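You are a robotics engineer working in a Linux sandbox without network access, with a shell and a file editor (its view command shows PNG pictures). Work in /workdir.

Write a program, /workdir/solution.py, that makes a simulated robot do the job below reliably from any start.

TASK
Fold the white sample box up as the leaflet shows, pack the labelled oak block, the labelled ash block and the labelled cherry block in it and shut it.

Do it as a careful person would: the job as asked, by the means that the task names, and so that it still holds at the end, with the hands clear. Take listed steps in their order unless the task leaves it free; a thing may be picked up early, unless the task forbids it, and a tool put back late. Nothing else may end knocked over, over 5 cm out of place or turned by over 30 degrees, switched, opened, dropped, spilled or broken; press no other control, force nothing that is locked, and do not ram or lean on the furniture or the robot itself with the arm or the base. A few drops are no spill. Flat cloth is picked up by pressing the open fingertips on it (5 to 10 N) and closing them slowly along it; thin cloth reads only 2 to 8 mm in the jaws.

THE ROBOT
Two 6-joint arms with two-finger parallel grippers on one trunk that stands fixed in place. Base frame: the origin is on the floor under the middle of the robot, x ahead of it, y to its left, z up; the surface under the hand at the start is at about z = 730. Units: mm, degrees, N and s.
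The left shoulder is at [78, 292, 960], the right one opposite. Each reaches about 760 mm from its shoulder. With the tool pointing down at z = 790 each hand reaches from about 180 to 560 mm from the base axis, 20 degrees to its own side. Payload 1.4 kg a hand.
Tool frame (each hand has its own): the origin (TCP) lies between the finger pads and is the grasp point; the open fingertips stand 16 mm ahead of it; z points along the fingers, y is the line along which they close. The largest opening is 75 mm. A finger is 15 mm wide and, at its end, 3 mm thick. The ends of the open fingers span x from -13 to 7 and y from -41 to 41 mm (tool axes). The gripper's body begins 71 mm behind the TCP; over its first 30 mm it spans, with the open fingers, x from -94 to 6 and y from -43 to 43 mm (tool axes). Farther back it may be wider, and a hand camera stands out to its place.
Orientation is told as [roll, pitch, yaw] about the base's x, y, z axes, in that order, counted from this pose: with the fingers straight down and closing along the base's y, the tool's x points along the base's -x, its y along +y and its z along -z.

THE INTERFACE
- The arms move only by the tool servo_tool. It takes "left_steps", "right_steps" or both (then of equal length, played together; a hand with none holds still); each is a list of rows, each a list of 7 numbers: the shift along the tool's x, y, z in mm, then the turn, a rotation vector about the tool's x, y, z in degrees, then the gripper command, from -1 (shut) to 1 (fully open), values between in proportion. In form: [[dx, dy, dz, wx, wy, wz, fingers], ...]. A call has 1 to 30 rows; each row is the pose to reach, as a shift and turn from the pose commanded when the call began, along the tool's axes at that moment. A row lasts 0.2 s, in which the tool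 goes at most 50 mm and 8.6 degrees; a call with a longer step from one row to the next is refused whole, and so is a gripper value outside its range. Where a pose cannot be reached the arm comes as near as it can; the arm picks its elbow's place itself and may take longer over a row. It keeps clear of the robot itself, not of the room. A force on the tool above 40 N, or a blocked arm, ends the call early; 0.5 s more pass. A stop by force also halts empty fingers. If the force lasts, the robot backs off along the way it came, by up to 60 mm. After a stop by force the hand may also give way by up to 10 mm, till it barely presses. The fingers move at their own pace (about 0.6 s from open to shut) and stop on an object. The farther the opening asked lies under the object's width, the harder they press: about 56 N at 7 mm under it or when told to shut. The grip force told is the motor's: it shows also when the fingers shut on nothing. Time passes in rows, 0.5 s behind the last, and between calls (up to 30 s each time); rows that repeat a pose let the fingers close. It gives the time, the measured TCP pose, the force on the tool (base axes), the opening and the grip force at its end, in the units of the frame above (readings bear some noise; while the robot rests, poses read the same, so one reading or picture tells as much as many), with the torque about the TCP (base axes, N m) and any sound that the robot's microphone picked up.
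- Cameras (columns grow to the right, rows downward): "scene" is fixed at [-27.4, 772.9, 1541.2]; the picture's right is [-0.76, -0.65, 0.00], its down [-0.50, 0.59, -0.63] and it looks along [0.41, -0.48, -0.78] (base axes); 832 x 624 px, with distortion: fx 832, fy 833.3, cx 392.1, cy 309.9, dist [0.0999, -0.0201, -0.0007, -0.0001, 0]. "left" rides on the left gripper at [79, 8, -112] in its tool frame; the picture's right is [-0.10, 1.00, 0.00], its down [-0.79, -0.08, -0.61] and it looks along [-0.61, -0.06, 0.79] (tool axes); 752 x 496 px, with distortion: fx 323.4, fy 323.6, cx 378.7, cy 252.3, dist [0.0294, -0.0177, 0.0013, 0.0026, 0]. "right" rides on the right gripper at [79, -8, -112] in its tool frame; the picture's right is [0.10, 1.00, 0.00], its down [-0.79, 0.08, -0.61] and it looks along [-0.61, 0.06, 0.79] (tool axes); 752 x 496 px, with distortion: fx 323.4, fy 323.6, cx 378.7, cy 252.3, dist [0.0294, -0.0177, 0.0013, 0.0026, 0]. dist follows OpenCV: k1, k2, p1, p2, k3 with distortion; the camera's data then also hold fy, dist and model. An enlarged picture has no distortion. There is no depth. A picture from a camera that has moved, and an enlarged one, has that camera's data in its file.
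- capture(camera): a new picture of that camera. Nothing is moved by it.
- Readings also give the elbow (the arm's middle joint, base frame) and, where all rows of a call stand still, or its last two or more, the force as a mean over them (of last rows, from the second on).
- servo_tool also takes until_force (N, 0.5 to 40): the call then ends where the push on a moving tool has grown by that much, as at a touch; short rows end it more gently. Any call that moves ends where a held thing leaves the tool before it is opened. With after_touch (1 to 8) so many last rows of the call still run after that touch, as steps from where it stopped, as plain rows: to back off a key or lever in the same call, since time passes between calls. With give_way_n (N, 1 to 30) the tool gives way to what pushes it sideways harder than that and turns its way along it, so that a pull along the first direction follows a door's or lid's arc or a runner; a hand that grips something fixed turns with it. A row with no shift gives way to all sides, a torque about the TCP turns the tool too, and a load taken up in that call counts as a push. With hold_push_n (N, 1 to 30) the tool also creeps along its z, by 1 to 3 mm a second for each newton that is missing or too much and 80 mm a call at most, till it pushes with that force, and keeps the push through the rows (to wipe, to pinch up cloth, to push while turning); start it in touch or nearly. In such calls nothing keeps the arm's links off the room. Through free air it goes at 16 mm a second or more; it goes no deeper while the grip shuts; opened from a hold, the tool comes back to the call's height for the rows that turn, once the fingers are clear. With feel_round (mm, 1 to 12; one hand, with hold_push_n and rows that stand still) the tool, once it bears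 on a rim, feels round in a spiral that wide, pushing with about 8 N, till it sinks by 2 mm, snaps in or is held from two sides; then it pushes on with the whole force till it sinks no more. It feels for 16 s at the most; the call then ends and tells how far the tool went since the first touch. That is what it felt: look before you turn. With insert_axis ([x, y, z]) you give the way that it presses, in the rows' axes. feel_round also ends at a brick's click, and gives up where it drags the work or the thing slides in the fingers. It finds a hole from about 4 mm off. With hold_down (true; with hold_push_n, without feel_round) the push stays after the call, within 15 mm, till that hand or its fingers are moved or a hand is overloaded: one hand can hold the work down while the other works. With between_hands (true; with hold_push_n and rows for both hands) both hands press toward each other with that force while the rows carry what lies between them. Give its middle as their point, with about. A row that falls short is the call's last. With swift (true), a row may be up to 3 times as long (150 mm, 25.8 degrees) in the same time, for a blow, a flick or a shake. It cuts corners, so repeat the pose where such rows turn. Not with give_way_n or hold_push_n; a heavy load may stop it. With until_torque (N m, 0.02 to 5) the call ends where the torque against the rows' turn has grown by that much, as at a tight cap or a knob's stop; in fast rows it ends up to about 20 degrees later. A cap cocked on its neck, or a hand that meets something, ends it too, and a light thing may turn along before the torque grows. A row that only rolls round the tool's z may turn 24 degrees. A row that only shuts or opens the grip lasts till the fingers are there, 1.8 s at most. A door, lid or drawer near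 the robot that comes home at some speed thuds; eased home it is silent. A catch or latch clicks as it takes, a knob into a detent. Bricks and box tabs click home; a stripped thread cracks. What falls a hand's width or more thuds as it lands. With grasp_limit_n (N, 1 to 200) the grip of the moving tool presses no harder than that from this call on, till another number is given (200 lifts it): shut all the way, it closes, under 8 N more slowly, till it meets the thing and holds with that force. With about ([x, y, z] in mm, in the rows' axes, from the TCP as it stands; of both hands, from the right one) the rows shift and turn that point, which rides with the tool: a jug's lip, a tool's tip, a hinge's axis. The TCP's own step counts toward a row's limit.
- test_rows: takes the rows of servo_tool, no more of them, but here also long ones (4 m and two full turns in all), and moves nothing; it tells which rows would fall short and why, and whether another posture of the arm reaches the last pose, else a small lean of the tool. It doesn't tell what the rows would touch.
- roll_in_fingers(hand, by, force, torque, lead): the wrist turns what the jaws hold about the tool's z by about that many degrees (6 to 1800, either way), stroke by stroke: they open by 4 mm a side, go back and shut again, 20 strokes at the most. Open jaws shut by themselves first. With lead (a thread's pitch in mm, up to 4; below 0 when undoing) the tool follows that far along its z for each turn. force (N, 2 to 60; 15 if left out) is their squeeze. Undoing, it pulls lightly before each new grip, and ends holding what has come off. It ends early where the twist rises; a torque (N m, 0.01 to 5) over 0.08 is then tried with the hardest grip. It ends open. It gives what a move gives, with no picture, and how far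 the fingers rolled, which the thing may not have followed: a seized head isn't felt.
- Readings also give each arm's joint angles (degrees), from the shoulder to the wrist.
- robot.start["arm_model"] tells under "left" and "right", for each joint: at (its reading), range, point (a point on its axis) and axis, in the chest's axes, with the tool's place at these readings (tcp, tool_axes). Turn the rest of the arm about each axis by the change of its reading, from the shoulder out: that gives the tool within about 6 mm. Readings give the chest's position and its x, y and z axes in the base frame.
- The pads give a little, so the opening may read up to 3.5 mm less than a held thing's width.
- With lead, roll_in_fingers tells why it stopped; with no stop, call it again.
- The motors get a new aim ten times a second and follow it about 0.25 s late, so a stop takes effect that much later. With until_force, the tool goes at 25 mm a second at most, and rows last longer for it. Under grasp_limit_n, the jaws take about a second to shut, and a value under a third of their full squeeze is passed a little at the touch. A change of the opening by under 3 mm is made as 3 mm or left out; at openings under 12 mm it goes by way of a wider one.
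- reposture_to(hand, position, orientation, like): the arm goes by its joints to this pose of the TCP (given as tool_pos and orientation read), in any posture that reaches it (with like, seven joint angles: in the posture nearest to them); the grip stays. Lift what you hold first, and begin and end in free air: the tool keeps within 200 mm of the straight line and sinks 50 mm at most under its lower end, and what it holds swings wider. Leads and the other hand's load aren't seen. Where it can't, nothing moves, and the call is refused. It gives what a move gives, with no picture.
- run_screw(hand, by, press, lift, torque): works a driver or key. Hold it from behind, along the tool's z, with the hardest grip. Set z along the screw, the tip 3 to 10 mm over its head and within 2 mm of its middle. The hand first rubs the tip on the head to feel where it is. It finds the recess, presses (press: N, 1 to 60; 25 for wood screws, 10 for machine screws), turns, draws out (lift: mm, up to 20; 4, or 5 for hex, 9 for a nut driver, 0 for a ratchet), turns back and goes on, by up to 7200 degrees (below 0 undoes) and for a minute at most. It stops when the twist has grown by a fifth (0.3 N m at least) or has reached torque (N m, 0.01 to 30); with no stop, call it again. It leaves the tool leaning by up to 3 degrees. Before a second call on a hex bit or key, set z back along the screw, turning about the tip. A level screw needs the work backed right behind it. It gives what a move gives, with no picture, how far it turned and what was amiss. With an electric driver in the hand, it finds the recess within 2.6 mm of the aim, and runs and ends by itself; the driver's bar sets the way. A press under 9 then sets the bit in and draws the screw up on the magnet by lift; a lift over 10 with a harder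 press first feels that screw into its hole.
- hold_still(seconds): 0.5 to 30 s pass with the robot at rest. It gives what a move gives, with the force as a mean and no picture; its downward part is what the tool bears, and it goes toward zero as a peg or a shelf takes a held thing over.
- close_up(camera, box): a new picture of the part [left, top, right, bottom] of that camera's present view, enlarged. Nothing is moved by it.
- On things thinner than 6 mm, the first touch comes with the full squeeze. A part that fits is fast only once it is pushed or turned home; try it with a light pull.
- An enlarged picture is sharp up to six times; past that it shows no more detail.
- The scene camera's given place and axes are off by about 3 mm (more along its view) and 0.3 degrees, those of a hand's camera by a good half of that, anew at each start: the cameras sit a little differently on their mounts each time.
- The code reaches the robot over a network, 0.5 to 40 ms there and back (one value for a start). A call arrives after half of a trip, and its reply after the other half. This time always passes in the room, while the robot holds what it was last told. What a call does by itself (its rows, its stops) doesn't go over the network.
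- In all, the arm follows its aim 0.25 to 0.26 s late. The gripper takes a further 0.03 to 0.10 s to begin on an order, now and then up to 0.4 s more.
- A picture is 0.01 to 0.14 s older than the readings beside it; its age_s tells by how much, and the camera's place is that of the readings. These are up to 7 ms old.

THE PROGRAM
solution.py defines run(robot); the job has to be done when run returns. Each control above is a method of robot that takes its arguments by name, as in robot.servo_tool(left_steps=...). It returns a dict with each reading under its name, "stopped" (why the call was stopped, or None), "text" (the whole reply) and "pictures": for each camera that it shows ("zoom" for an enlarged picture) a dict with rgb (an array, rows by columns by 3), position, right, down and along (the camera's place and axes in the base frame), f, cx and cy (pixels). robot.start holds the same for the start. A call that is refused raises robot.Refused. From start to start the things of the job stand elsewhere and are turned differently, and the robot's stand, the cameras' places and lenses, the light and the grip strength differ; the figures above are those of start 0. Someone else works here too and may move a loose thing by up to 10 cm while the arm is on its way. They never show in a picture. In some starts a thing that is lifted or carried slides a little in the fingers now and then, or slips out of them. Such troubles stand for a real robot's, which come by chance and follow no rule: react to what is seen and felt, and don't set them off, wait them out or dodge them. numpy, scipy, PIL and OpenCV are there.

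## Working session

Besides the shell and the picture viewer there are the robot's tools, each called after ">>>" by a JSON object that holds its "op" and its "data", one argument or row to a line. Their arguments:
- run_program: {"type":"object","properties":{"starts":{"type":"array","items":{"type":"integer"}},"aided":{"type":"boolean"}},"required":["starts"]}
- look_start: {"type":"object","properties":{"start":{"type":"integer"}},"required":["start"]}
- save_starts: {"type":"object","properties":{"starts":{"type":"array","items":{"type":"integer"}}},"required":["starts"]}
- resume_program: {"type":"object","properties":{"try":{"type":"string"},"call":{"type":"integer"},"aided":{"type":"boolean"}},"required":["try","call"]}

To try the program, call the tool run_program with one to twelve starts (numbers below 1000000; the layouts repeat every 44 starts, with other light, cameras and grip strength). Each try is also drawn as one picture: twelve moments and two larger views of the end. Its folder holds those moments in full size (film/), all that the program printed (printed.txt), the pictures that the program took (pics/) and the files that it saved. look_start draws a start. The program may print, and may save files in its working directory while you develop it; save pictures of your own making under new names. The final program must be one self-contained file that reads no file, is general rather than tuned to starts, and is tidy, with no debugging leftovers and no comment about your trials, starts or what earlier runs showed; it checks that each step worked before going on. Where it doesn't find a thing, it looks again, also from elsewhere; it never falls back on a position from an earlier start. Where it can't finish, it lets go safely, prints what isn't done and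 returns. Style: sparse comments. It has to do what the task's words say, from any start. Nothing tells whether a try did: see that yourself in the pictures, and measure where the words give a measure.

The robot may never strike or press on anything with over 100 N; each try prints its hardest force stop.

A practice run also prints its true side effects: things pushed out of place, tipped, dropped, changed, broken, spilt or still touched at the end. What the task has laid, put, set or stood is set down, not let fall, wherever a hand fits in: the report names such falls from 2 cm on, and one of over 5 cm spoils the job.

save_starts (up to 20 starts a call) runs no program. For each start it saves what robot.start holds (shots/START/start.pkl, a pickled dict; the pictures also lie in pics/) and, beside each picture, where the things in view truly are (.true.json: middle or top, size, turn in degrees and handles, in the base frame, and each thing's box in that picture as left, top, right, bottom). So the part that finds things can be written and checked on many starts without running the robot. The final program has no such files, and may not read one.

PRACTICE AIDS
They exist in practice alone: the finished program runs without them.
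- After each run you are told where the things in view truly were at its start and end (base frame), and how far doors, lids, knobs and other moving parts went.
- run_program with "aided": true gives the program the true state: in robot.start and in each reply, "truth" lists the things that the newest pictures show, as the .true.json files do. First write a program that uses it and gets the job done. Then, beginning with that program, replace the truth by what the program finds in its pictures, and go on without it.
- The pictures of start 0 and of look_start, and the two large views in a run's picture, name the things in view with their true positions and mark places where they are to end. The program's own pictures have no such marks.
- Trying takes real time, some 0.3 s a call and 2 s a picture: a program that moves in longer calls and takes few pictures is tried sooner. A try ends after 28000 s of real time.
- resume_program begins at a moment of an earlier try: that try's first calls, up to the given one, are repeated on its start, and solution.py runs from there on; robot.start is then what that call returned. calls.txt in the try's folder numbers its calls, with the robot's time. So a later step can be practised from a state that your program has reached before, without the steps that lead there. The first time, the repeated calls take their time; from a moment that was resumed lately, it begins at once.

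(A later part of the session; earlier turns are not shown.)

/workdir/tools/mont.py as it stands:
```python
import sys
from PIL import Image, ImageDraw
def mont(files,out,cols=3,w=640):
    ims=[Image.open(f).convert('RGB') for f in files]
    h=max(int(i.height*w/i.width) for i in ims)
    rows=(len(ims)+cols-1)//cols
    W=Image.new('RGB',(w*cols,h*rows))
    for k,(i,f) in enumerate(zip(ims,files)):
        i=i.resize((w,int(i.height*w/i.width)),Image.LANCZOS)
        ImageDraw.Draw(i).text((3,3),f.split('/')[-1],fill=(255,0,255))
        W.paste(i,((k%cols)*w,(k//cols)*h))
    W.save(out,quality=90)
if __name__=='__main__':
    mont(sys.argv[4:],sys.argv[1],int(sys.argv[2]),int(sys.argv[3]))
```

```bash
cd /workdir && cat src/fold.py src/dbg.py; cat tools/pr.sh tools/mk.sh tools/last.sh
```

```text
# ---------------------------------------------------------------- folding

class Flap(Work):
    """Jaws across a crease whose flap lies on the table, the outer pad on the flap."""

    def __init__(self, cell, arm, crease, out, length, shift, flip, lean, tilt=0):
        super().__init__(cell, arm)
        self.tilt = tilt
        self.out, self.length, self.lean, self.radius = vec(*out, 0), length, lean, length - 16
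        self.axis = np.cross(UP, self.out)
        self.crease = vec(*crease, 0) + shift * self.axis
        self.R = leaning(np.degrees(np.arctan2(out[1], out[0])) + 90 * flip, lean)
        self.outer = np.sign(self.out @ self.R[:, 1])
        self.cost = abs(lean) / 3 + abs(shift) / 25

    def aim(self, reach, height, tilt, width, push=0.0, lift=0.0, finger=1):
        """The outer (or inner) fingertip `reach` beyond the crease, the tool leaning outward by `tilt`."""
        at = sole(self.lean) + vec(0, finger * self.outer * width / 2, 0)
        pose = placed(self.crease + self.out * reach + UP * height, rv(self.axis * tilt) @ self.R, at)
        return Aim(pose, UP * lift - self.out * push, at, width)

    def tip(self, finger=1):
        p = self.where(sole(self.lean) + vec(0, finger * self.outer * self.arm.read('opening') / 2, 0)) - self.crease
        return p @ self.out, p[2]


class Pinch(Flap):
    """Squeezes the flap's edge against the inner finger's foothold and tips it up, so that it stays ajar."""
    PRESS, SQUEEZE, WIDTH, WIDEST, ANGLE = 19.0, 13.0, 66.0, 75.0, 25.0

    def straddle(self, inset, tilt, width, press=0.0, share=1.0, opening=None):
        """The inner finger stands `inset` behind the crease and bears that share of the press."""
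        aim = self.aim(-inset, CARD, -tilt, width, finger=-1)
        at = aim.at * (1, 2 * share - 1, 1)
        return pressing(aim._replace(at=at, opening=width if opening is None else opening), press)

    def outline(self):
        inset, wide = self.WIDTH - self.length, self.WIDTH + 8
        return [lifted(self.straddle(inset, 0, wide), 30), self.straddle(inset, -3, wide, self.PRESS),
                self.straddle(inset, 18, self.WIDTH, self.PRESS)]

    def run(self, share):
        L, press, inset, wide = self.length, self.PRESS, self.WIDTH - self.length, self.WIDTH + 8
        self.come(self.outline()[0])
        self.touch(self.straddle(inset, -np.degrees(CARD / wide), wide, share=0.5), 12)
        level = np.degrees((self.tip()[1] - self.tip(-1)[1] + CARD) / wide)

        def flat(width, press, opening=None):
            return self.straddle(inset, level - np.degrees(CARD / width), width, press, share, opening)
        print('   level', round(level, 1), np.round(self.tip(), 1), np.round(self.tip(-1), 1))  #D
        self.go(flat(wide, press))
        self.go(flat(self.WIDTH, press, 0), hold=6, grasp_limit_n=self.SQUEEZE)
        print('   shut', self.arm.read('opening'), self.arm.read('grasp_force'), np.round(self.tip(), 1), np.round(self.tip(-1), 1))  #D
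        if self.arm.read('opening') > self.WIDEST:
            inset -= self.arm.read('opening') - self.WIDEST + 2
            self.go(flat(self.WIDEST - 2, 7, self.WIDEST - 3), hold=4)
            self.go(flat(self.WIDEST - 2, press, self.WIDEST - 3))
            print('   slid', self.arm.read('opening'), self.arm.read('grasp_force'), np.round(self.tip(), 1), np.round(self.tip(-1), 1))  #D
        held, tilt, inset = self.arm.read('opening'), level, -self.tip(-1)[0]
        if held > L - 4:
            aims, back = [], max(held - L, 0)
            for rise in np.linspace(0, self.ANGLE * L / (L + back), 10):
                width = back * cos(rise) + np.sqrt(min(L, held) ** 2 - (back * sin(rise)) ** 2)
                tilt = level + rise - np.degrees(CARD / held)
                aims.append(self.straddle(inset, tilt, width, press, min(1, share + rise / 20), 0))
            self.go(*aims, hold=8)
            print('   top', self.arm.read('opening'), self.arm.read('grasp_force'), np.round(self.tip(), 1)); look(self.cell, self.arm.hand, fix=False)  #D
        self.go(self.straddle(inset + 1, tilt, wide, 6), lifted(self.straddle(inset + 1, tilt, wide), 6),
                lifted(self.straddle(inset - 4, 0, wide), 30))


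class FrontPinch(Pinch):
    """The inner finger has to stand on the narrow wall top, or two creases share the bend and both spring back."""
    WIDTH, WIDEST, ANGLE = 54.0, 49.0, 28.0


class Hook(Flap):
    """Hooks a flap that stands ajar and bends it far enough for it to spring back upright."""

    def behind(self, angle, moment=0.0):
        r = self.radius
        return self.aim(r * cos(angle) + 1.5 * sin(angle), 1.5 + r * sin(angle) - 1.5 * cos(angle), 5, 30,
                        moment / r * sin(angle), moment / r * cos(angle))

    def strain(self, spots):
        return (22 - self.tilt) / 4 + np.abs((spots - self.crease) @ self.axis) / 25

    def edge(self, angle, below, push=0.0, gap=0.0):
        L = self.length
        return self.aim(L * cos(angle) + below * sin(self.tilt) + gap, L * sin(angle) - below, self.tilt, 60, push)

    def outline(self):
        return [lifted(self.edge(0, 0, gap=9), 55), self.edge(0, 0, gap=9), self.behind(90, 200), self.behind(140, 300)]

    def run(self, ajar, over, moment, dwell):
        L, push = self.length, 9 - self.tilt / 9

        def bending(angle):
            return self.behind(angle, moment * np.clip((angle - ajar) / (ajar + 15), 0, 1))
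        if ajar < 40:
            below = min(L * sin(ajar), 8)
            press = 3.0 * (below < 8)
            (self.touch if press else self.stand)(self.edge(ajar, below, gap=9), 2 * press)
            self.go(pressing(self.edge(ajar, below, 0), press, -2 * self.out), step=4)
            angles = ajar + np.linspace(0, 1, 8) ** 1.5 * (55 - ajar)
            aims = [self.edge(a, below + 0.1 * (a - ajar), min(push, 1.2 * moment / L / sin(a))) for a in angles]
            aims[0] = aims[0]._replace(force=aims[0].force - press * UP)
        else:
            self.stand(self.edge(ajar, 18, gap=12), 0)
            aims = [self.edge(ajar, 18)]
        self.go(*aims, *map(bending, np.linspace(max(70, ajar + 10), over - 15, 6)), self.behind(over, 1.3 * moment))
        look(self.cell, self.arm.hand, fix=False)  #D
        self.cell.robot.hold_still(seconds=dwell)
        print('   over', np.round(self.tip(), 1), pushes(self.cell, self.arm, self.behind(over).at)); look(self.cell, self.arm.hand, fix=False)  #D
        self.go(*[self.behind(a, m) for a, m in zip(np.linspace(over, 80, 5)[1:], moment * vec(0.5, 0.2, 0, 0))],
                self.aim(22, self.radius, 5, 30), self.aim(22, 75, 5, 30), step=15)


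def chain(front, top, inner, back=0.0):
    """Reach and height of the front wall's top and of a point `back` from the inner wall's edge, and that wall's slope."""
    slopes = np.cumsum((front, top, inner))
    points = np.cumsum(vec(48.2, 6.7, 44.6 - back)[:, None] * np.c_[cos(slopes), sin(slopes)], 0) + (0, 1.5)
    return points[0], points[2] + 1.5 * vec(sin(slopes[2]), -cos(slopes[2])), slopes[2]


class Raise(Flap):
    """Lifts the front wall with a slanted finger under its end, then grasps the inner wall and creases it."""

    def curled(self, front, push=2.5):
        _, tip, slope = chain(front, min(0.6 * front, 8), min(6 + 0.7 * front, 15), np.interp(front, (0, 12, 35), (6, 10, 22)))
        return self.aim(*tip, min(self.tilt, 90 - slope), 22, push * max(sin(slope), 0.8), push * cos(slope))

    def grasped(self, front, top, opening=0.0):
        _, tip, slope = chain(front, top, 0, 47.5)
        return self.aim(*tip, 90 - slope, max(opening, 3))._replace(opening=opening)

    def strain(self, spots):
        return (45 - self.tilt) / 4 + np.abs((spots - self.crease) @ self.axis) / 25

    def outline(self):
        start = self.aim(self.length + 12, 0, self.tilt, 22)
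        return [lifted(start, 40), start, self.curled(35), self.grasped(15, 85)]

    def run(self):
        self.touch(self.aim(self.length + 12, 0, self.tilt, 22))
        self.go(self.aim(self.length + 10, 0, self.tilt, 22, 2, -3), self.aim(self.length - 3, 0, self.tilt, 22, 4, -2), step=4)
        print('   edge', np.round(self.tip(), 1))  #D
        self.go(*[self.curled(front) for front in (3, 7, 12, 20, 28, 35)], step=8)
        self.go(self.curled(45), self.grasped(42, 12, 14), step=8, ease=True)
        self.arm.settle()
        self.go(self.grasped(42, 12), hold=3, grasp_limit_n=40)
        print('   grasp', np.round(self.tip(), 1), self.arm.read('opening'), self.arm.read('grasp_force')); look(self.cell, self.arm.hand, fix=False)  #D
        self.go(*[self.grasped(*state) for state in np.linspace((38, 22), (15, 88), 6)], hold=12)
        print('   bent', np.round(self.tip(), 1), self.arm.read('opening'), self.arm.read('grasp_force')); look(self.cell, self.arm.hand, fix=False)  #D
        loose = self.grasped(20, 46)._replace(opening=30.0)
        self.go(self.grasped(18, 65), self.grasped(20, 46), loose, loose, loose._replace(pose=backed(loose.pose, 70)))


class Roll(Flap):
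    """The inner fingertip takes the inner wall over and down by its edge; then the jaws squeeze the double wall shut."""
    BITE, MOMENT = 11.0, 220.0

    def behind(self, front, bend, off=0.0, load=1.0):
        inner = max(min(0.15 * bend, 16), bend - 105)
        top, edge, slope = chain(front, bend - inner, inner)
        slope = max(slope, 95)
        tip = edge - self.BITE * vec(cos(slope), sin(slope)) + (2 * max(sin(slope), 0) + off, 0)
        if bend < 65:
            push, lift = load * (bend - 20) / 12 * vec(sin(slope), cos(slope))
        else:
            moments = np.interp(bend, (100, 130), (1, 0.5)), np.interp(bend, (60, 85), (0.65, 1))
            push, lift = np.linalg.solve(vec(tip, tip - top)[:, ::-1], self.MOMENT * vec(*moments))
        return self.aim(*tip, self.tilt, np.interp(front + bend, (110, 170, 215, 240), (14, 52, 42, 30)), push, lift, finger=-1)

    def rest(self):
        return self.cell.angles['front'], self.cell.angles['top'] + self.cell.angles['inner']

    def squeeze(self, width, height, press=0.0):
        return pressing(self.aim(1.5, height, self.tilt, width), press)

    def outline(self):
        return [lifted(self.behind(*self.rest(), 14, 0), 50), self.behind(*self.rest(), 14, 0), self.behind(50, 80),
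                self.behind(85, 105), self.squeeze(30, 14)]

    def run(self):
        front, bend = self.rest()
        self.go(self.behind(front, bend, 14, 0), step=15, ease=True)
        self.arm.settle()
        self.go(self.behind(front, bend, 0, 0), self.behind(front + 10, max(bend, 52)), step=8)
        way = [(a, 66) for a in np.arange(front + 20, 56, 11)] + [(60, 74), (66, 84), (72, 94), (77, 104), (82, 114), (86, 126), (88, 138), (89, 150)]
        self.follow(*[self.behind(*state) for state in way])
        look(self.cell, self.arm.hand, fix=False)  #D
        self.go(self.squeeze(18, 17, 5), self.squeeze(10, 15, 5)._replace(opening=0.0), step=3, hold=4, grasp_limit_n=35)
        print('   shut', np.round(self.tip(-1), 1), self.arm.read('opening'), self.arm.read('grasp_force')); look(self.cell, self.arm.hand, fix=False)  #D
        self.go(self.squeeze(10, 15)._replace(opening=26.0), hold=1)
        self.go(lifted(self.squeeze(10, 15), 90)._replace(opening=26.0), step=15)


class Ear(Work):
    """Grasps an ear from above and turns it round the end of its side wall."""

    def __init__(self, cell, arm, name, flip, lean):
        super().__init__(cell, arm)
        self.name, self.cost = name, abs(lean) / 3
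        self.signs = np.sign(PANELS[name][3][0] + (0,))
        self.R = leaning(90 * flip, lean)

    def aim(self, angle, opening):
        grasp = placed(self.signs * (96.5, 83.2 + 34, 0) + 25 * UP, self.R)
        turn = about(self.signs * (96.5, 83.2, 0), UP * angle * self.signs[0] * self.signs[1])
        return Aim(turn @ grasp, NONE, TIP, opening)

    def strain(self, spots):
        return 400 / np.linalg.norm(spots - self.signs * (96.5, 83.2, 0), axis=1)

    def outline(self):
        start = self.cell.angles[self.name]
        return [lifted(self.aim(start, 40), 45), self.aim(start, 40)] + [self.aim(a, 3) for a in (50, 100, 145)]

    def run(self, over):
        start = self.cell.angles[self.name]
        self.go(lifted(self.aim(start, 40), 32), ease=True)
        self.arm.settle()
        self.go(self.aim(start, 40), step=12, ease=True)
        self.arm.grip(1.0, grasp_limit_n=35)
        print('   grasp', self.arm.read('opening'), self.arm.read('grasp_force'))  #D
        self.go(*[self.aim(a, 1.0) for a in np.linspace(start, over, 12)[1:]], hold=10, turn=8)
        show(self.cell, self.arm, 'ear'); look(self.cell, self.arm.hand, fix=False)  #D
        self.go(*[self.aim(a, 1.0) for a in np.linspace(over, 88, 5)[1:]], turn=8)
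        self.go(self.aim(88, 24), self.aim(88, 24), lifted(self.aim(88, 24), 50), step=15)


BASE_SPOTS = [(u, v) for u in (-25, 0, 25) for v in (-45, 0, 45)]
LID_SPOTS = [(u, v) for u in (-35, 0, 35) for v in (160, 200)]
# name: the crease's middle, the way out, the flap's width, the room along it, the crease's moment (N mm), footholds
FLAPS = {'side+': ((96.5, 0), (1, 0), 47.0, 60, 190, BASE_SPOTS),
         'side-': ((-96.5, 0), (-1, 0), 47.0, 60, 190, BASE_SPOTS),
         'wing+': ((92.2, 230), (1, 0), 39.5, 30, 170, LID_SPOTS),
         'wing-': ((-92.2, 230), (-1, 0), 39.5, 30, 170, LID_SPOTS),
         'tuck': ((0, 297.2), (0, 1), 39.1, 50, 200, LID_SPOTS)}


def family(name):
    return [name] + [kin for child in CREASES if PANELS[child][0] == name for kin in family(child)]


def with_hold(cell, choice, sideways, action):
    """Runs the action while the other hand holds the box down."""
    holder = Work(cell, cell.other(choice.work.arm))
    choice.work.come(choice.work.outline()[0])
    holder.arm.opening = choice.hold.opening
    travel(cell, holder.arm, cell.box @ lifted(choice.hold, 25).pose)
    holder.stand(choice.hold, -choice.hold.force[2], sideways)
    choice.work.arm.brace = holder.arm, moved(cell.box, pressing(choice.hold, -choice.hold.force[2], sideways))
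    try:
        action()
    finally:
        choice.work.arm.brace = None
    holder.step_off(choice.hold, 30)


def fold_flap(cell, name, over, dwell):
    crease, out, length, span, moment, spots = FLAPS[name]

    def ways(kind, leans, tilts=(0,)):
        return [kind(cell, arm, crease, out, length, shift, flip, lean, tilt) for arm in cell.arms.values()
                for shift in np.linspace(-span, span, 5) for flip in (1, -1) for lean in leans for tilt in tilts]
    hooking = Job(cell, ways(Hook, (0, -10, 10), (8, 22)), family(name), [{name: a} for a in (60, 100, 150)], spots)
    for _ in range(1):
        if cell.angles[name] > 178:
            return
        if cell.angles[name] < 3.5:
            pinching = Job(cell, ways(Pinch, (0,)), family(name))
            pinch = arrange(cell, Both(pinching, hooking)).work
            pinch.run(0.85)
            cell.check(pinch.arm)
        if cell.angles[name] >= 3.5:
            choice = arrange(cell, hooking, 3.0)
            with_hold(cell, choice, NONE, lambda: choice.work.run(cell.angles[name], over, moment, dwell))
            cell.check(choice.work.arm)


class Both:
    """A job that is to be done where the next one has room too."""

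    def __init__(self, first, second):
        self.first, self.second = first, second

    def rate(self, box):
        choice = self.first.rate(box)
        return choice if choice.score < -10 else choice._replace(score=min(choice.score, self.second.rate(box).score))


def fold_ear(cell, name, over=145):
    works = [Ear(cell, arm, name, flip, lean) for arm in cell.arms.values() for flip in (1, -1) for lean in (0, -12, 12, 24)]
    job = Job(cell, works, [name, PANELS[name][0]], [{name: a} for a in (0, 60, 100, 150)],
              BASE_SPOTS + [(-60, -165), (0, -165), (60, -165), (-40, 170), (40, 170)], 12.0)
    choice = arrange(cell, job)
    with_hold(cell, choice, NONE, lambda: choice.work.run(over))
    cell.check(choice.work.arm)


def front_ways(cell, kind, leans, tilts, crease=-86.5, length=99.5):
    return [kind(cell, arm, (0, crease), (0, -1), length, shift, flip, lean, tilt) for arm in cell.arms.values()
            for shift in (-15, 0, 15) for flip in (1, -1) for lean in leans for tilt in tilts]


def raise_front(cell):
    spots, moving = [(u, v) for u in (-25, 0, 25) for v in (25, 50, 65)], family('front')
    for _ in range(4):
        if cell.angles['top'] + cell.angles['inner'] > 22:
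            return
        raising = Job(cell, front_ways(cell, Raise, (0, -10, 10), (35, 45)), moving, [{'front': 35, 'top': 16, 'inner': 30}], spots, 14.0)
        if cell.angles['top'] + cell.angles['inner'] < 3.5:
            pinching = Job(cell, front_ways(cell, FrontPinch, (0,), (0,), -141.4, 44.6), moving)
            pinch = arrange(cell, Both(pinching, raising)).work
            pinch.run(0.85)
            cell.check(pinch.arm)
        if cell.angles['top'] + cell.angles['inner'] >= 3.5:
            choice = arrange(cell, raising, 3.0)
            with_hold(cell, choice, NONE, choice.work.run)
            cell.check(choice.work.arm)


def roll_front(cell):
    spots = [(u, v) for u in (-25, 0, 25) for v in (25, 50, 65)]
    job = Job(cell, front_ways(cell, Roll, (0, -10, 10), (0, 8)), family('front') + ['front ear+', 'front ear-'],
              [{'front': 85, 'top': 30, 'inner': 60}], spots, 18.0)
    choice = arrange(cell, job, 3.0)
    with_hold(cell, choice, NONE, choice.work.run)
    cell.check(choice.work.arm)


def square_sides(cell):
    for name in ('side+', 'side-'):
        if cell.angles[name] < 79:
            cell.check(carry(cell, cell.box, [name]))

# ---------------------------------------------------------------- dev harness
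import pickle, glob, os
np.set_printoptions(suppress=True,linewidth=170,precision=1)
OFF={'left':np.array([0.36,-0.28,0.77,-1.22,0.29,0.64]),'right':np.array([-1.17,1.29,-0.38,1.31,-1.01,2.7])}
NAMES={'front wall':'front','wall top':'top','inner wall':'inner','back wall':'back','lid':'lid','lid flap':'tuck'}
for w,t in(('left','-'),('right','+')): NAMES.update({w+' side':'side'+t,w+' front ear':'front ear'+t,w+' back ear':'back ear'+t,w+' lid wing':'wing'+t})
class Spy:
    def __init__(s,robot):
        s.r=robot; s.start=robot.start; s.Refused=robot.Refused; s.log=[]; s.truth={}; s.cell=None; s.note(s.start)
    def note(s,r):
        for t in r.get('truth') or []: s.truth[t['name'].replace('white sample box ','')]=t
    def __getattr__(s,name):
        def call(**kw):
            r=getattr(s.r,name)(**kw); s.note(r)
            d={k:v for k,v in r.items() if k not in('pictures','text')}; d['kind']=name+' '+kw.get('camera','')
            d['arms']={h:{k:np.copy(v) for k,v in vars(a).items() if k in('offset','bias','lag','opening','sent','q','side','torque','force','adrift')} for h,a in s.cell.arms.items()}
            d['box']=s.cell.box.copy(); d['angles']=dict(s.cell.angles); s.log.append(d)
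            extra=[k for k in r if not k.startswith(('left_','right_','chest','time','text','pictures','stopped','truth','stops','left joints','right joints','taken'))]
            if r.get('stopped') or extra: print('  !!',len(s.log),r.get('stopped'),{k:r[k] for k in extra})
            return r
        return call
class Cell:
    def __init__(s,robot,resume=None):
        s.robot=robot; robot.cell=s; s.reply=robot.start; s.box=flat_pose(336.2,246,-6.5); s.angles={n:0. for n in CREASES}; s.table_edge=150; s.obstacles={'leaflet':(flat_pose(555,285,-4)@T(rv([0,38,0])),vec(0,-200,-20),vec(200,200,330)),'board':(flat_pose(441,-117,71),vec(-70,-125,-9),vec(70,125,30))}
        if resume:
            L=pickle.load(open(f'/workdir/runs/{resume[0]}/log.pkl','rb')); k=resume[1]-1
            robot.start=pickle.load(open('/workdir/shots/0/start.pkl','rb')); robot.log=L[:k+1]
            s.reply=[d for d in robot.log if 'left_joint angles' in d][-1]
        s.arms={h:Arm(s,h) for h in('left','right')}
        for h,a in s.arms.items(): a.offset=OFF[h].copy()
        if resume:
            d=L[min(k+1,len(L)-1)]; s.box=d['box']; s.angles=dict(d['angles'])
            for h,a in s.arms.items():
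                for n,v in L[k]['arms'][h].items(): setattr(a,n,v if v.ndim else v.item())
    def other(s,a): return s.arms['left' if a.hand=='right' else 'right']
    def card(s): return apply(s.box,card_points(s.angles))
    def spy(s,a):
        s.n=getattr(s,'n',0)+1
        if s.n%2==0: look(s,a.hand,fix=False)
    def check(s,a): look(s,a.hand)
def look(c,cam='left',tag='',fix=True):
    if cam=='scene': c.robot.capture(camera='scene')
    elif isinstance(cam,str): c.robot.capture(camera=cam)
    else:
        P,half=cam; k=c.robot.start['pictures']['scene']; d=apply(c.box,P)-k['position']; z=d@k['along']
        x=k['f']*(d@k['right'])/z+k['cx']; y=k['f']*(d@k['down'])/z+k['cy']; h=k['f']*half/z
        c.robot.close_up(camera='scene',box=[int(max(0,x-h*4/3)),int(max(0,y-h)),int(min(832,x+h*4/3)),int(min(624,y+h))])
    now={t['name'].replace('white sample box ',''):t for t in c.robot.log[-1].get('truth') or []}; b=now.get('white sample box')
    short=lambda n:n.replace('right ','+').replace('left ','-').replace(' wall','').replace('lid wing','wing').replace('front ear','fe').replace('back ear','be')
    print(len(c.robot.log),tag,' '.join(f"{short(n)}={t['now']:.0f}" for n,t in now.items() if 'now' in t and abs(t['now'])>0.4),(b['centre'],b['yaw'],b['tilt']) if b else '')
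    c.angles.update({short(n) if 0 else NAMES[n]:t['now'] for n,t in now.items() if n in NAMES})
    if b and fix: c.box=flat_pose(*b['centre'][:2],b['yaw'])
def show(c,a,tag='',at=TIP):
    I=inv(c.box); p=apply(I@a.pose(),at); g=apply(I@a.goal(),at)
    print(len(c.robot.log),tag,a.hand[0],'at',p,'err',p-g,'F',-I[:3,:3]@a.read('force'),'g',a.read('opening'),a.read('grasp_force'))
def tell(c,ch):
    w,h=ch.work,ch.hold; print('score',round(ch.score),type(w).__name__,w.arm.hand,getattr(w,'crease',''),getattr(w,'tilt',''),w.R[:,0].round(1),*(('hold',apply(h.pose,h.at),h.pose[:3,2],h.force[2].round()) if h else ()))
def pushes(c,a,at=TIP):
    q=a.joints(); d=a.kin.inverse(a.sent[None])[0][0]-q-a.bias; J=np.array([a.kin.torques(q,e,at) for e in np.eye(3)]).T
    return c.box[:3,:3].T@np.linalg.lstsq(J/(STIFFNESS*FRICTION)[:,None],d/FRICTION,rcond=None)[0]
RESUME=None
def run(robot):
    spy=Spy(robot)
    c=Cell(spy,RESUME)
    try: main(c)
    except Trouble as e: print('TROUBLE',e); look(c,'scene')
    finally: pickle.dump(spy.log,open('log.pkl','wb'))
#!/bin/bash
# printed.txt of the newest run, without the part that the tool's reply showed
f=$(ls -d runs/* | tail -1)/printed.txt; n=$(wc -c <$f); [ $n -gt 2000 ] && head -c $((n-1950)) $f
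#!/bin/bash
cat src/core.py src/model.py src/plan.py src/place.py src/fold.py src/dbg.py "$@" > solution.py; python3 -m py_compile solution.py
#!/bin/bash
# last.sh cols width [sed selection] : montage of the newest run's pictures
d=${RUN:-$(ls -d runs/* | tail -1)}; rm -f view/a.jpg
python3 tools/mont.py view/a.jpg $1 $2 $(ls $d/pics/*.png | grep -v /000_ | sort -V | sed -n "${3:-p}")
```

>>> {"op": "resume_program", "data": {
  "try": "041_start0",
  "call": 290,
  "aided": true
}}

```text
start 0: the program ran to its end; ended at 938 s after 154 calls; force stops 0; side effects: none; picture: runs/042_start0/film.png
truly, at the start (base frame, mm): white sample box middle [336.0, 246.0, 731.0], turned -7.0 degrees; labelled oak block middle [517.0, -143.0, 751.0], turned 71.0 degrees; white sample box inside top [336.0, 248.0, 733.0], turned -7.0 degrees; labelled ash block middle [441.0, -117.0, 751.0], turned 71.0 degrees; labelled cherry block middle [366.0, -90.0, 751.0], turned 71.0 degrees; order board middle [441.0, -117.0, 736.0], turned 71.0 degrees; white sample box inner wall middle [317.0, 82.0, 731.0], turned to 0.0 degrees (shut 90.0, open 0.0); white sample box front wall middle [324.0, 136.0, 731.0], turned to -0.0 degrees (shut 90.0, open 0.0); white sample box wall top middle [320.0, 109.0, 731.0], turned to -0.0 degrees (shut 90.0, open 0.0); white sample box left front ear middle [204.0, 148.0, 731.0], turned to -0.0 degrees (shut 90.0, open 0.0); white sample box left side middle [216.0, 260.0, 731.0], turned to 0.0 degrees (shut 90.0, open 0.0); white sample box right front ear middle [443.0, 121.0, 731.0], turned to -0.0 degrees (shut 90.0, open 0.0); white sample box right side middle [456.0, 232.0, 731.0], turned to 0.0 degrees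 (shut 90.0, open 0.0); white sample box back wall middle [349.0, 356.0, 731.0], turned to -0.0 degrees (shut 90.0, open 0.0); white sample box left back ear middle [229.0, 369.0, 731.0], turned to 0.0 degrees (shut 90.0, open 0.0); white sample box right back ear middle [469.0, 342.0, 731.0], turned to 0.0 degrees (shut 90.0, open 0.0)
truly, at the end (base frame, mm): white sample box middle [323.0, 227.0, 732.0], turned -9.0 degrees; labelled oak block middle [517.0, -143.0, 751.0], turned 71.0 degrees; white sample box inside top [323.0, 229.0, 733.0], turned -9.0 degrees; labelled ash block middle [441.0, -117.0, 751.0], turned 71.0 degrees; labelled cherry block middle [366.0, -90.0, 751.0], turned 71.0 degrees; white sample box left back ear middle [263.0, 325.0, 759.0], turned to 80.3 degrees (shut 90.0, open 0.0); white sample box right back ear middle [405.0, 300.0, 756.0], turned to 87.2 degrees (shut 90.0, open 0.0); white sample box back wall middle [340.0, 336.0, 732.0], turned to 0.0 degrees (shut 90.0, open 0.0); white sample box lid middle [356.0, 441.0, 732.0], turned to -0.0 degrees (shut 90.0, open 0.0); white sample box left lid wing middle [247.0, 461.0, 732.0], turned to 0.5 degrees (shut 90.0, open 0.0); white sample box left side middle [224.0, 242.0, 755.0], turned to 81.2 degrees (shut 90.0, open 0.0); white sample box right side middle [418.0, 212.0, 756.0], turned to 89.6 degrees (shut 90.0, open 0.0); white sample box right lid wing middle [466.0, 427.0, 732.0], turned to 0.1 degrees (shut 90.0, open 0.0); white sample box lid flap middle [372.0, 540.0, 732.0], turned to 0.1 degrees (shut 90.0, open 0.0); white sample box inner wall middle [307.0, 128.0, 789.0], turned to 72.3 degrees (shut 90.0, open 0.0); white sample box left front ear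 middle [238.0, 151.0, 760.0], turned to 80.0 degrees (shut 90.0, open 0.0)
truly, parts that move: white sample box inner wall turns from 90 (shut) to 0 (open) degrees: 0 at the start, 0 to 129 on the way, 72.3 at the end; white sample box front wall turns from 90 (shut) to 0 (open) degrees: -0 at the start, -2.8 to 90.6 on the way, 50.2 at the end; white sample box wall top turns from 90 (shut) to 0 (open) degrees: -0 at the start, -1.1 to 47.8 on the way, 21 at the end; white sample box left front ear turns from 90 (shut) to 0 (open) degrees: -0 at the start, -0.8 to 140 on the way, 80 at the end; white sample box left side turns from 90 (shut) to 0 (open) degrees: 0 at the start, 0 to 99.6 on the way, 81.2 at the end; white sample box right front ear turns from 90 (shut) to 0 (open) degrees: -0 at the start, -40.1 to 166.1 on the way, 86.9 at the end; white sample box right side turns from 90 (shut) to 0 (open) degrees: 0 at the start, 0 to 92.2 on the way, 89.6 at the end; white sample box back wall turns from 90 (shut) to 0 (open) degrees: -0 at the start, -0.7 to 0.8 on the way, 0 at the end
225.]), -9)
   carry left 2.4 24.1
410  +side=91 +be=87 +fe=86 front=14 -be=80 wall top=6 inner=28 -side=81 -fe=78 ([323.0, 227.0, 732.0], -9.0, 0)
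score 26 Roll right [  0.  -86.5   0. ] 8 [-1.  0.  0.] hold [-25.  50.   3.] [ 0.  0. -1.] -18.0
419 follow [-0.3 -0.9 -0.6] r at [   5.2 -112.6   74.7] err [ 5.2 12.1  6.5] F [ 0.6  7.1 -1.9] g 13.1 0.1
420 follow [-0.8 -0.9 -0.5] r at [   4.9 -110.5   74. ] err [4.9 0.6 0.1] F [ 2.1 11.  -2.7] g 13.1 0.1
421  inner=56 wall top=16 -be=80 front=42 -side=81 +fe=86 +be=87 -fe=78 +side=90 ([323.0, 227.0, 731.0], -9.0, 0)
422 follow [-1.3 -0.6 -0.2] r at [   3.9 -100.4   74.1] err [ 3.9 -3.6 -2.8] F [ 4.8 13.2 -1.5] g 20.9 0.0
423 follow [-1.7 -0.3  0.3] r at [  3.9 -90.7  69.6] err [ 3.9 -4.5 -4.4] F [ 1.9 10.4 -3. ] g 28.7 0.0
424  inner=70 wall top=18 -be=80 front=50 +fe=87 -side=80 +be=87 -fe=79 +side=90 ([323.0, 227.0, 731.0], -9.0, 0)
425 follow [-2. -0.  1.] r at [  3.  -79.9  62.2] err [ 3.  -6.1 -6. ] F [ 1.6 10.9 -1.1] g 39.5 0.1
426 follow [-2.3 -0.   1.5] r at [  2.3 -65.4  57.1] err [ 2.3 -1.7 -3. ] F [ 1.5  9.5 -2.8] g 49.4 0.1
427  inner=87 wall top=17 front=66 -be=80 +fe=88 -fe=90 -side=79 +be=87 +side=90 ([323.0, 227.0, 731.0], -9.0, 0)
428 follow [-2.5  0.5  0.7] r at [  2.2 -58.6  54.4] err [ 2.2 -1.4  3.3] F [-2.   3.  -4.4] g 49.4 0.1
429 follow [-2.6  0.7 -0.4] r at [  1.7 -50.7  48.3] err [1.7 3.  6.8] F [-3.9 -2.5 -6.8] g 46.6 0.0
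430  inner=88 wall top=17 front=82 -be=80 +fe=89 -fe=112 -side=84 +be=87 +side=90 ([323.0, 227.0, 731.0], -9.0, 0)
431 follow [-2.6  0.6 -1.8] r at [  0.7 -45.7  42.8] err [ 0.7  8.3 11. ] F [-1.9 -1.7 -7.3] g 42.7 1.7
432 follow [-2.2  0.2 -0.3] r at [ -4.1 -61.1  15.7] err [-4.1 -3.9 -9.3] F [-1.8 -1.7 -6.7] g 37.0 1.1
433  inner=128 front=90 wall top=20 -be=80 +fe=90 -fe=90 -side=87 +be=87 +side=89 ([323.0, 227.0, 731.0], -9.0, 0)
434 follow [-2.1 -0.2  0.7] r at [ -1.9 -62.4  15.1] err [-1.9 -0.2 -4.9] F [-3.5 -7.1 -3.2] g 30.4 1.9
435  inner=129 front=90 wall top=21 -be=80 +fe=90 -fe=90 -side=87 +be=87 +side=89 ([323.0, 227.0, 731.0], -9.0, 0)
   shut [-11.3  12.9] 12.4 29.3
437  inner=125 front=91 wall top=48 -be=80 +fe=90 -fe=90 -side=88 +be=87 +side=90 ([323.0, 227.0, 731.0], -9.0, 0)
441  -be=80 inner=72 wall top=21 +be=87 -side=81 front=50 +fe=87 -fe=80 +side=90 ([323.0, 227.0, 732.0], -9.0, 0)
  !! 444 None {'2.30 times; it has an f, cx and cy of its own': ''}
444  -be=80 +be=87 -wing=0 -side=81 +side=90 inner=72 -fe=80 ([323.0, 227.0, 732.0], -9.0, 0)
```

```bash
cd /workdir && tools/pr.sh; tools/last.sh 5 384; ls runs/042_start0/pics | wc -l
```

```text
score 26 Ear left   [-0. -1.  0.] hold [   0. -165.    3.] [ 0.  0. -1.] -12.0
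   grasp 2.2 34.5
302 ear l at [-77.3  55.8  24.6] err [-0.3  0.4 -0.4] F [-2.7 -0.7  4.1] g 2.3 34.1
303  -be=144 inner=2 wall top=1 front=-3 -side=89 +fe=86 -fe=-1 +be=87 ([363.0, 247.0, 733.0], -9.0, 0)
307  -be=80 front=-1 +fe=86 -side=81 -fe=-1 +be=87 ([363.0, 247.0, 732.0], -9.0, 0)
   searched 59 17 (array([405., 250.]), 9)
   carry left 2.3 30.1
316  +side=92 +be=87 +fe=86 -be=80 -side=81 ([400.0, 250.0, 732.0], 9.0, 0)
score 17 Ear left   [-0.   0.9 -0.4] hold [  60. -165.    3.] [ 0.3  0.5 -0.8] -12.0
   grasp 2.2 56.6
329 ear l at [-79.1 -61.5  24.8] err [-2.1 -6.1 -0.2] F [ 2.4 -0.2  0.6] g 2.6 36.0
330  -fe=140 inner=2 wall top=1 -side=89 front=-2 +fe=86 -be=80 +side=92 +be=87 ([400.0, 251.0, 734.0], 9.0, 0)
334  -fe=78 wall top=0 +fe=86 front=-1 -side=81 +side=92 -be=80 +be=87 ([401.0, 251.0, 732.0], 8.0, 0)
   searched 58 13 (array([360., 250.]), -9)
   carry left 2.4 28.7
343  +side=92 +be=87 +fe=86 -be=80 -side=81 -fe=78 ([352.0, 251.0, 732.0], -9.0, 0)
score 15 FrontPinch left [   0.  -141.4    0. ] 0 [-1.  0.  0.]
   touch 0.2
   level -0.5 [50.5 -2.2] [-11.1   1.4]
   shut 55.3 12.3 [49.3 -1.8] [-6.   0.2]
   slid 45.6 0.1 [50.  -2.8] [ 4.4 -0.4]
   top 43.1 12.2 [42.3 17. ]
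354  inner=21 wall top=5 +fe=85 -fe=78 +side=92 -side=81 +be=87 -be=80 ([353.0, 252.0, 732.0], -9.0, 0)
356  inner=5 +fe=85 -fe=78 +side=92 -side=81 +be=87 -be=80 ([353.0, 253.0, 732.0], -9.0, 0)
score 15 Raise right [  0.  -86.5   0. ] 35 [1.  0.  0.2] hold [ 0. 50.  3.] [ 0.  0. -1.] -14.0
   touch -1.5
   edge [96.6  3.1]
   grasp [39.9 34.6] 0.0 42.8
372  wall top=0 inner=7 +be=87 -be=80 +fe=85 -fe=78 -side=81 +side=92 ([353.0, 253.0, 731.0], -9.0, 0)
   bent [43.3 21.9] 0.0 43.1
374  wall top=0 inner=7 +fe=85 +be=87 -be=80 -fe=78 -side=81 +side=92 ([353.0, 253.0, 731.0], -9.0, 0)
377  +be=87 -be=80 inner=7 +side=92 wall top=0 -side=81 -fe=78 +fe=85 ([353.0, 253.0, 732.0], -9.0, 0)
score 15 Raise right [  0.  -86.5   0. ] 35 [1.  0.  0.2] hold [ 0. 50.  3.] [ 0.  0. -1.] -14.0
   touch -0.5
   edge [93.9  1.9]
   grasp [42.1 33.5] 2.3 34.5
394  inner=12 wall top=7 front=35 +be=87 -be=80 +fe=86 -fe=78 +side=90 -side=81 ([353.0, 254.0, 731.0], -9.0, 0)
   bent [43.6 29.3] 2.3 34.4
396  inner=54 wall top=18 front=29 +be=87 +fe=86 -be=80 -fe=78 +side=90 -side=81 ([353.0, 254.0, 731.0], -9.0, 0)
399  inner=28 +be=87 -be=80 wall top=6 +side=90 front=16 -side=81 -fe=78 +fe=86 ([353.0, 254.0, 732.0], -9.0, 0)
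   searched 12 25 (array([330., 225.]), -9)
   carry left 2.4 24.1
410  +side=91 +be=87 +fe=86 front=14 -be=80 wall top=6 inner=28 -side=81 -fe=78 ([323.0, 227.0, 732.0], -9.0, 0)
score 26 Roll right [  0.  -86.5   0. ] 8 [-1.  0.  0.] hold [-25.  50.   3.] [ 0.  0. -1.] -18.0
419 follow [-0.3 -0.9 -0.6] r at [   5.2 -112.6   74.7] err [ 5.2 12.1  6.5] F [ 0.6  7.1 -1.9] g 13.1 0.1
420 follow [-0.8 -0.9 -0.5] r at [   4.9 -110.5   74. ] err [4.9 0.6 0.1] F [ 2.1 11.  -2.7] g 13.1 0.1
421  inner=56 wall top=16 -be=80 front=42 -side=81 +fe=86 +be=87 -fe=78 +side=90 ([323.0, 22750
```

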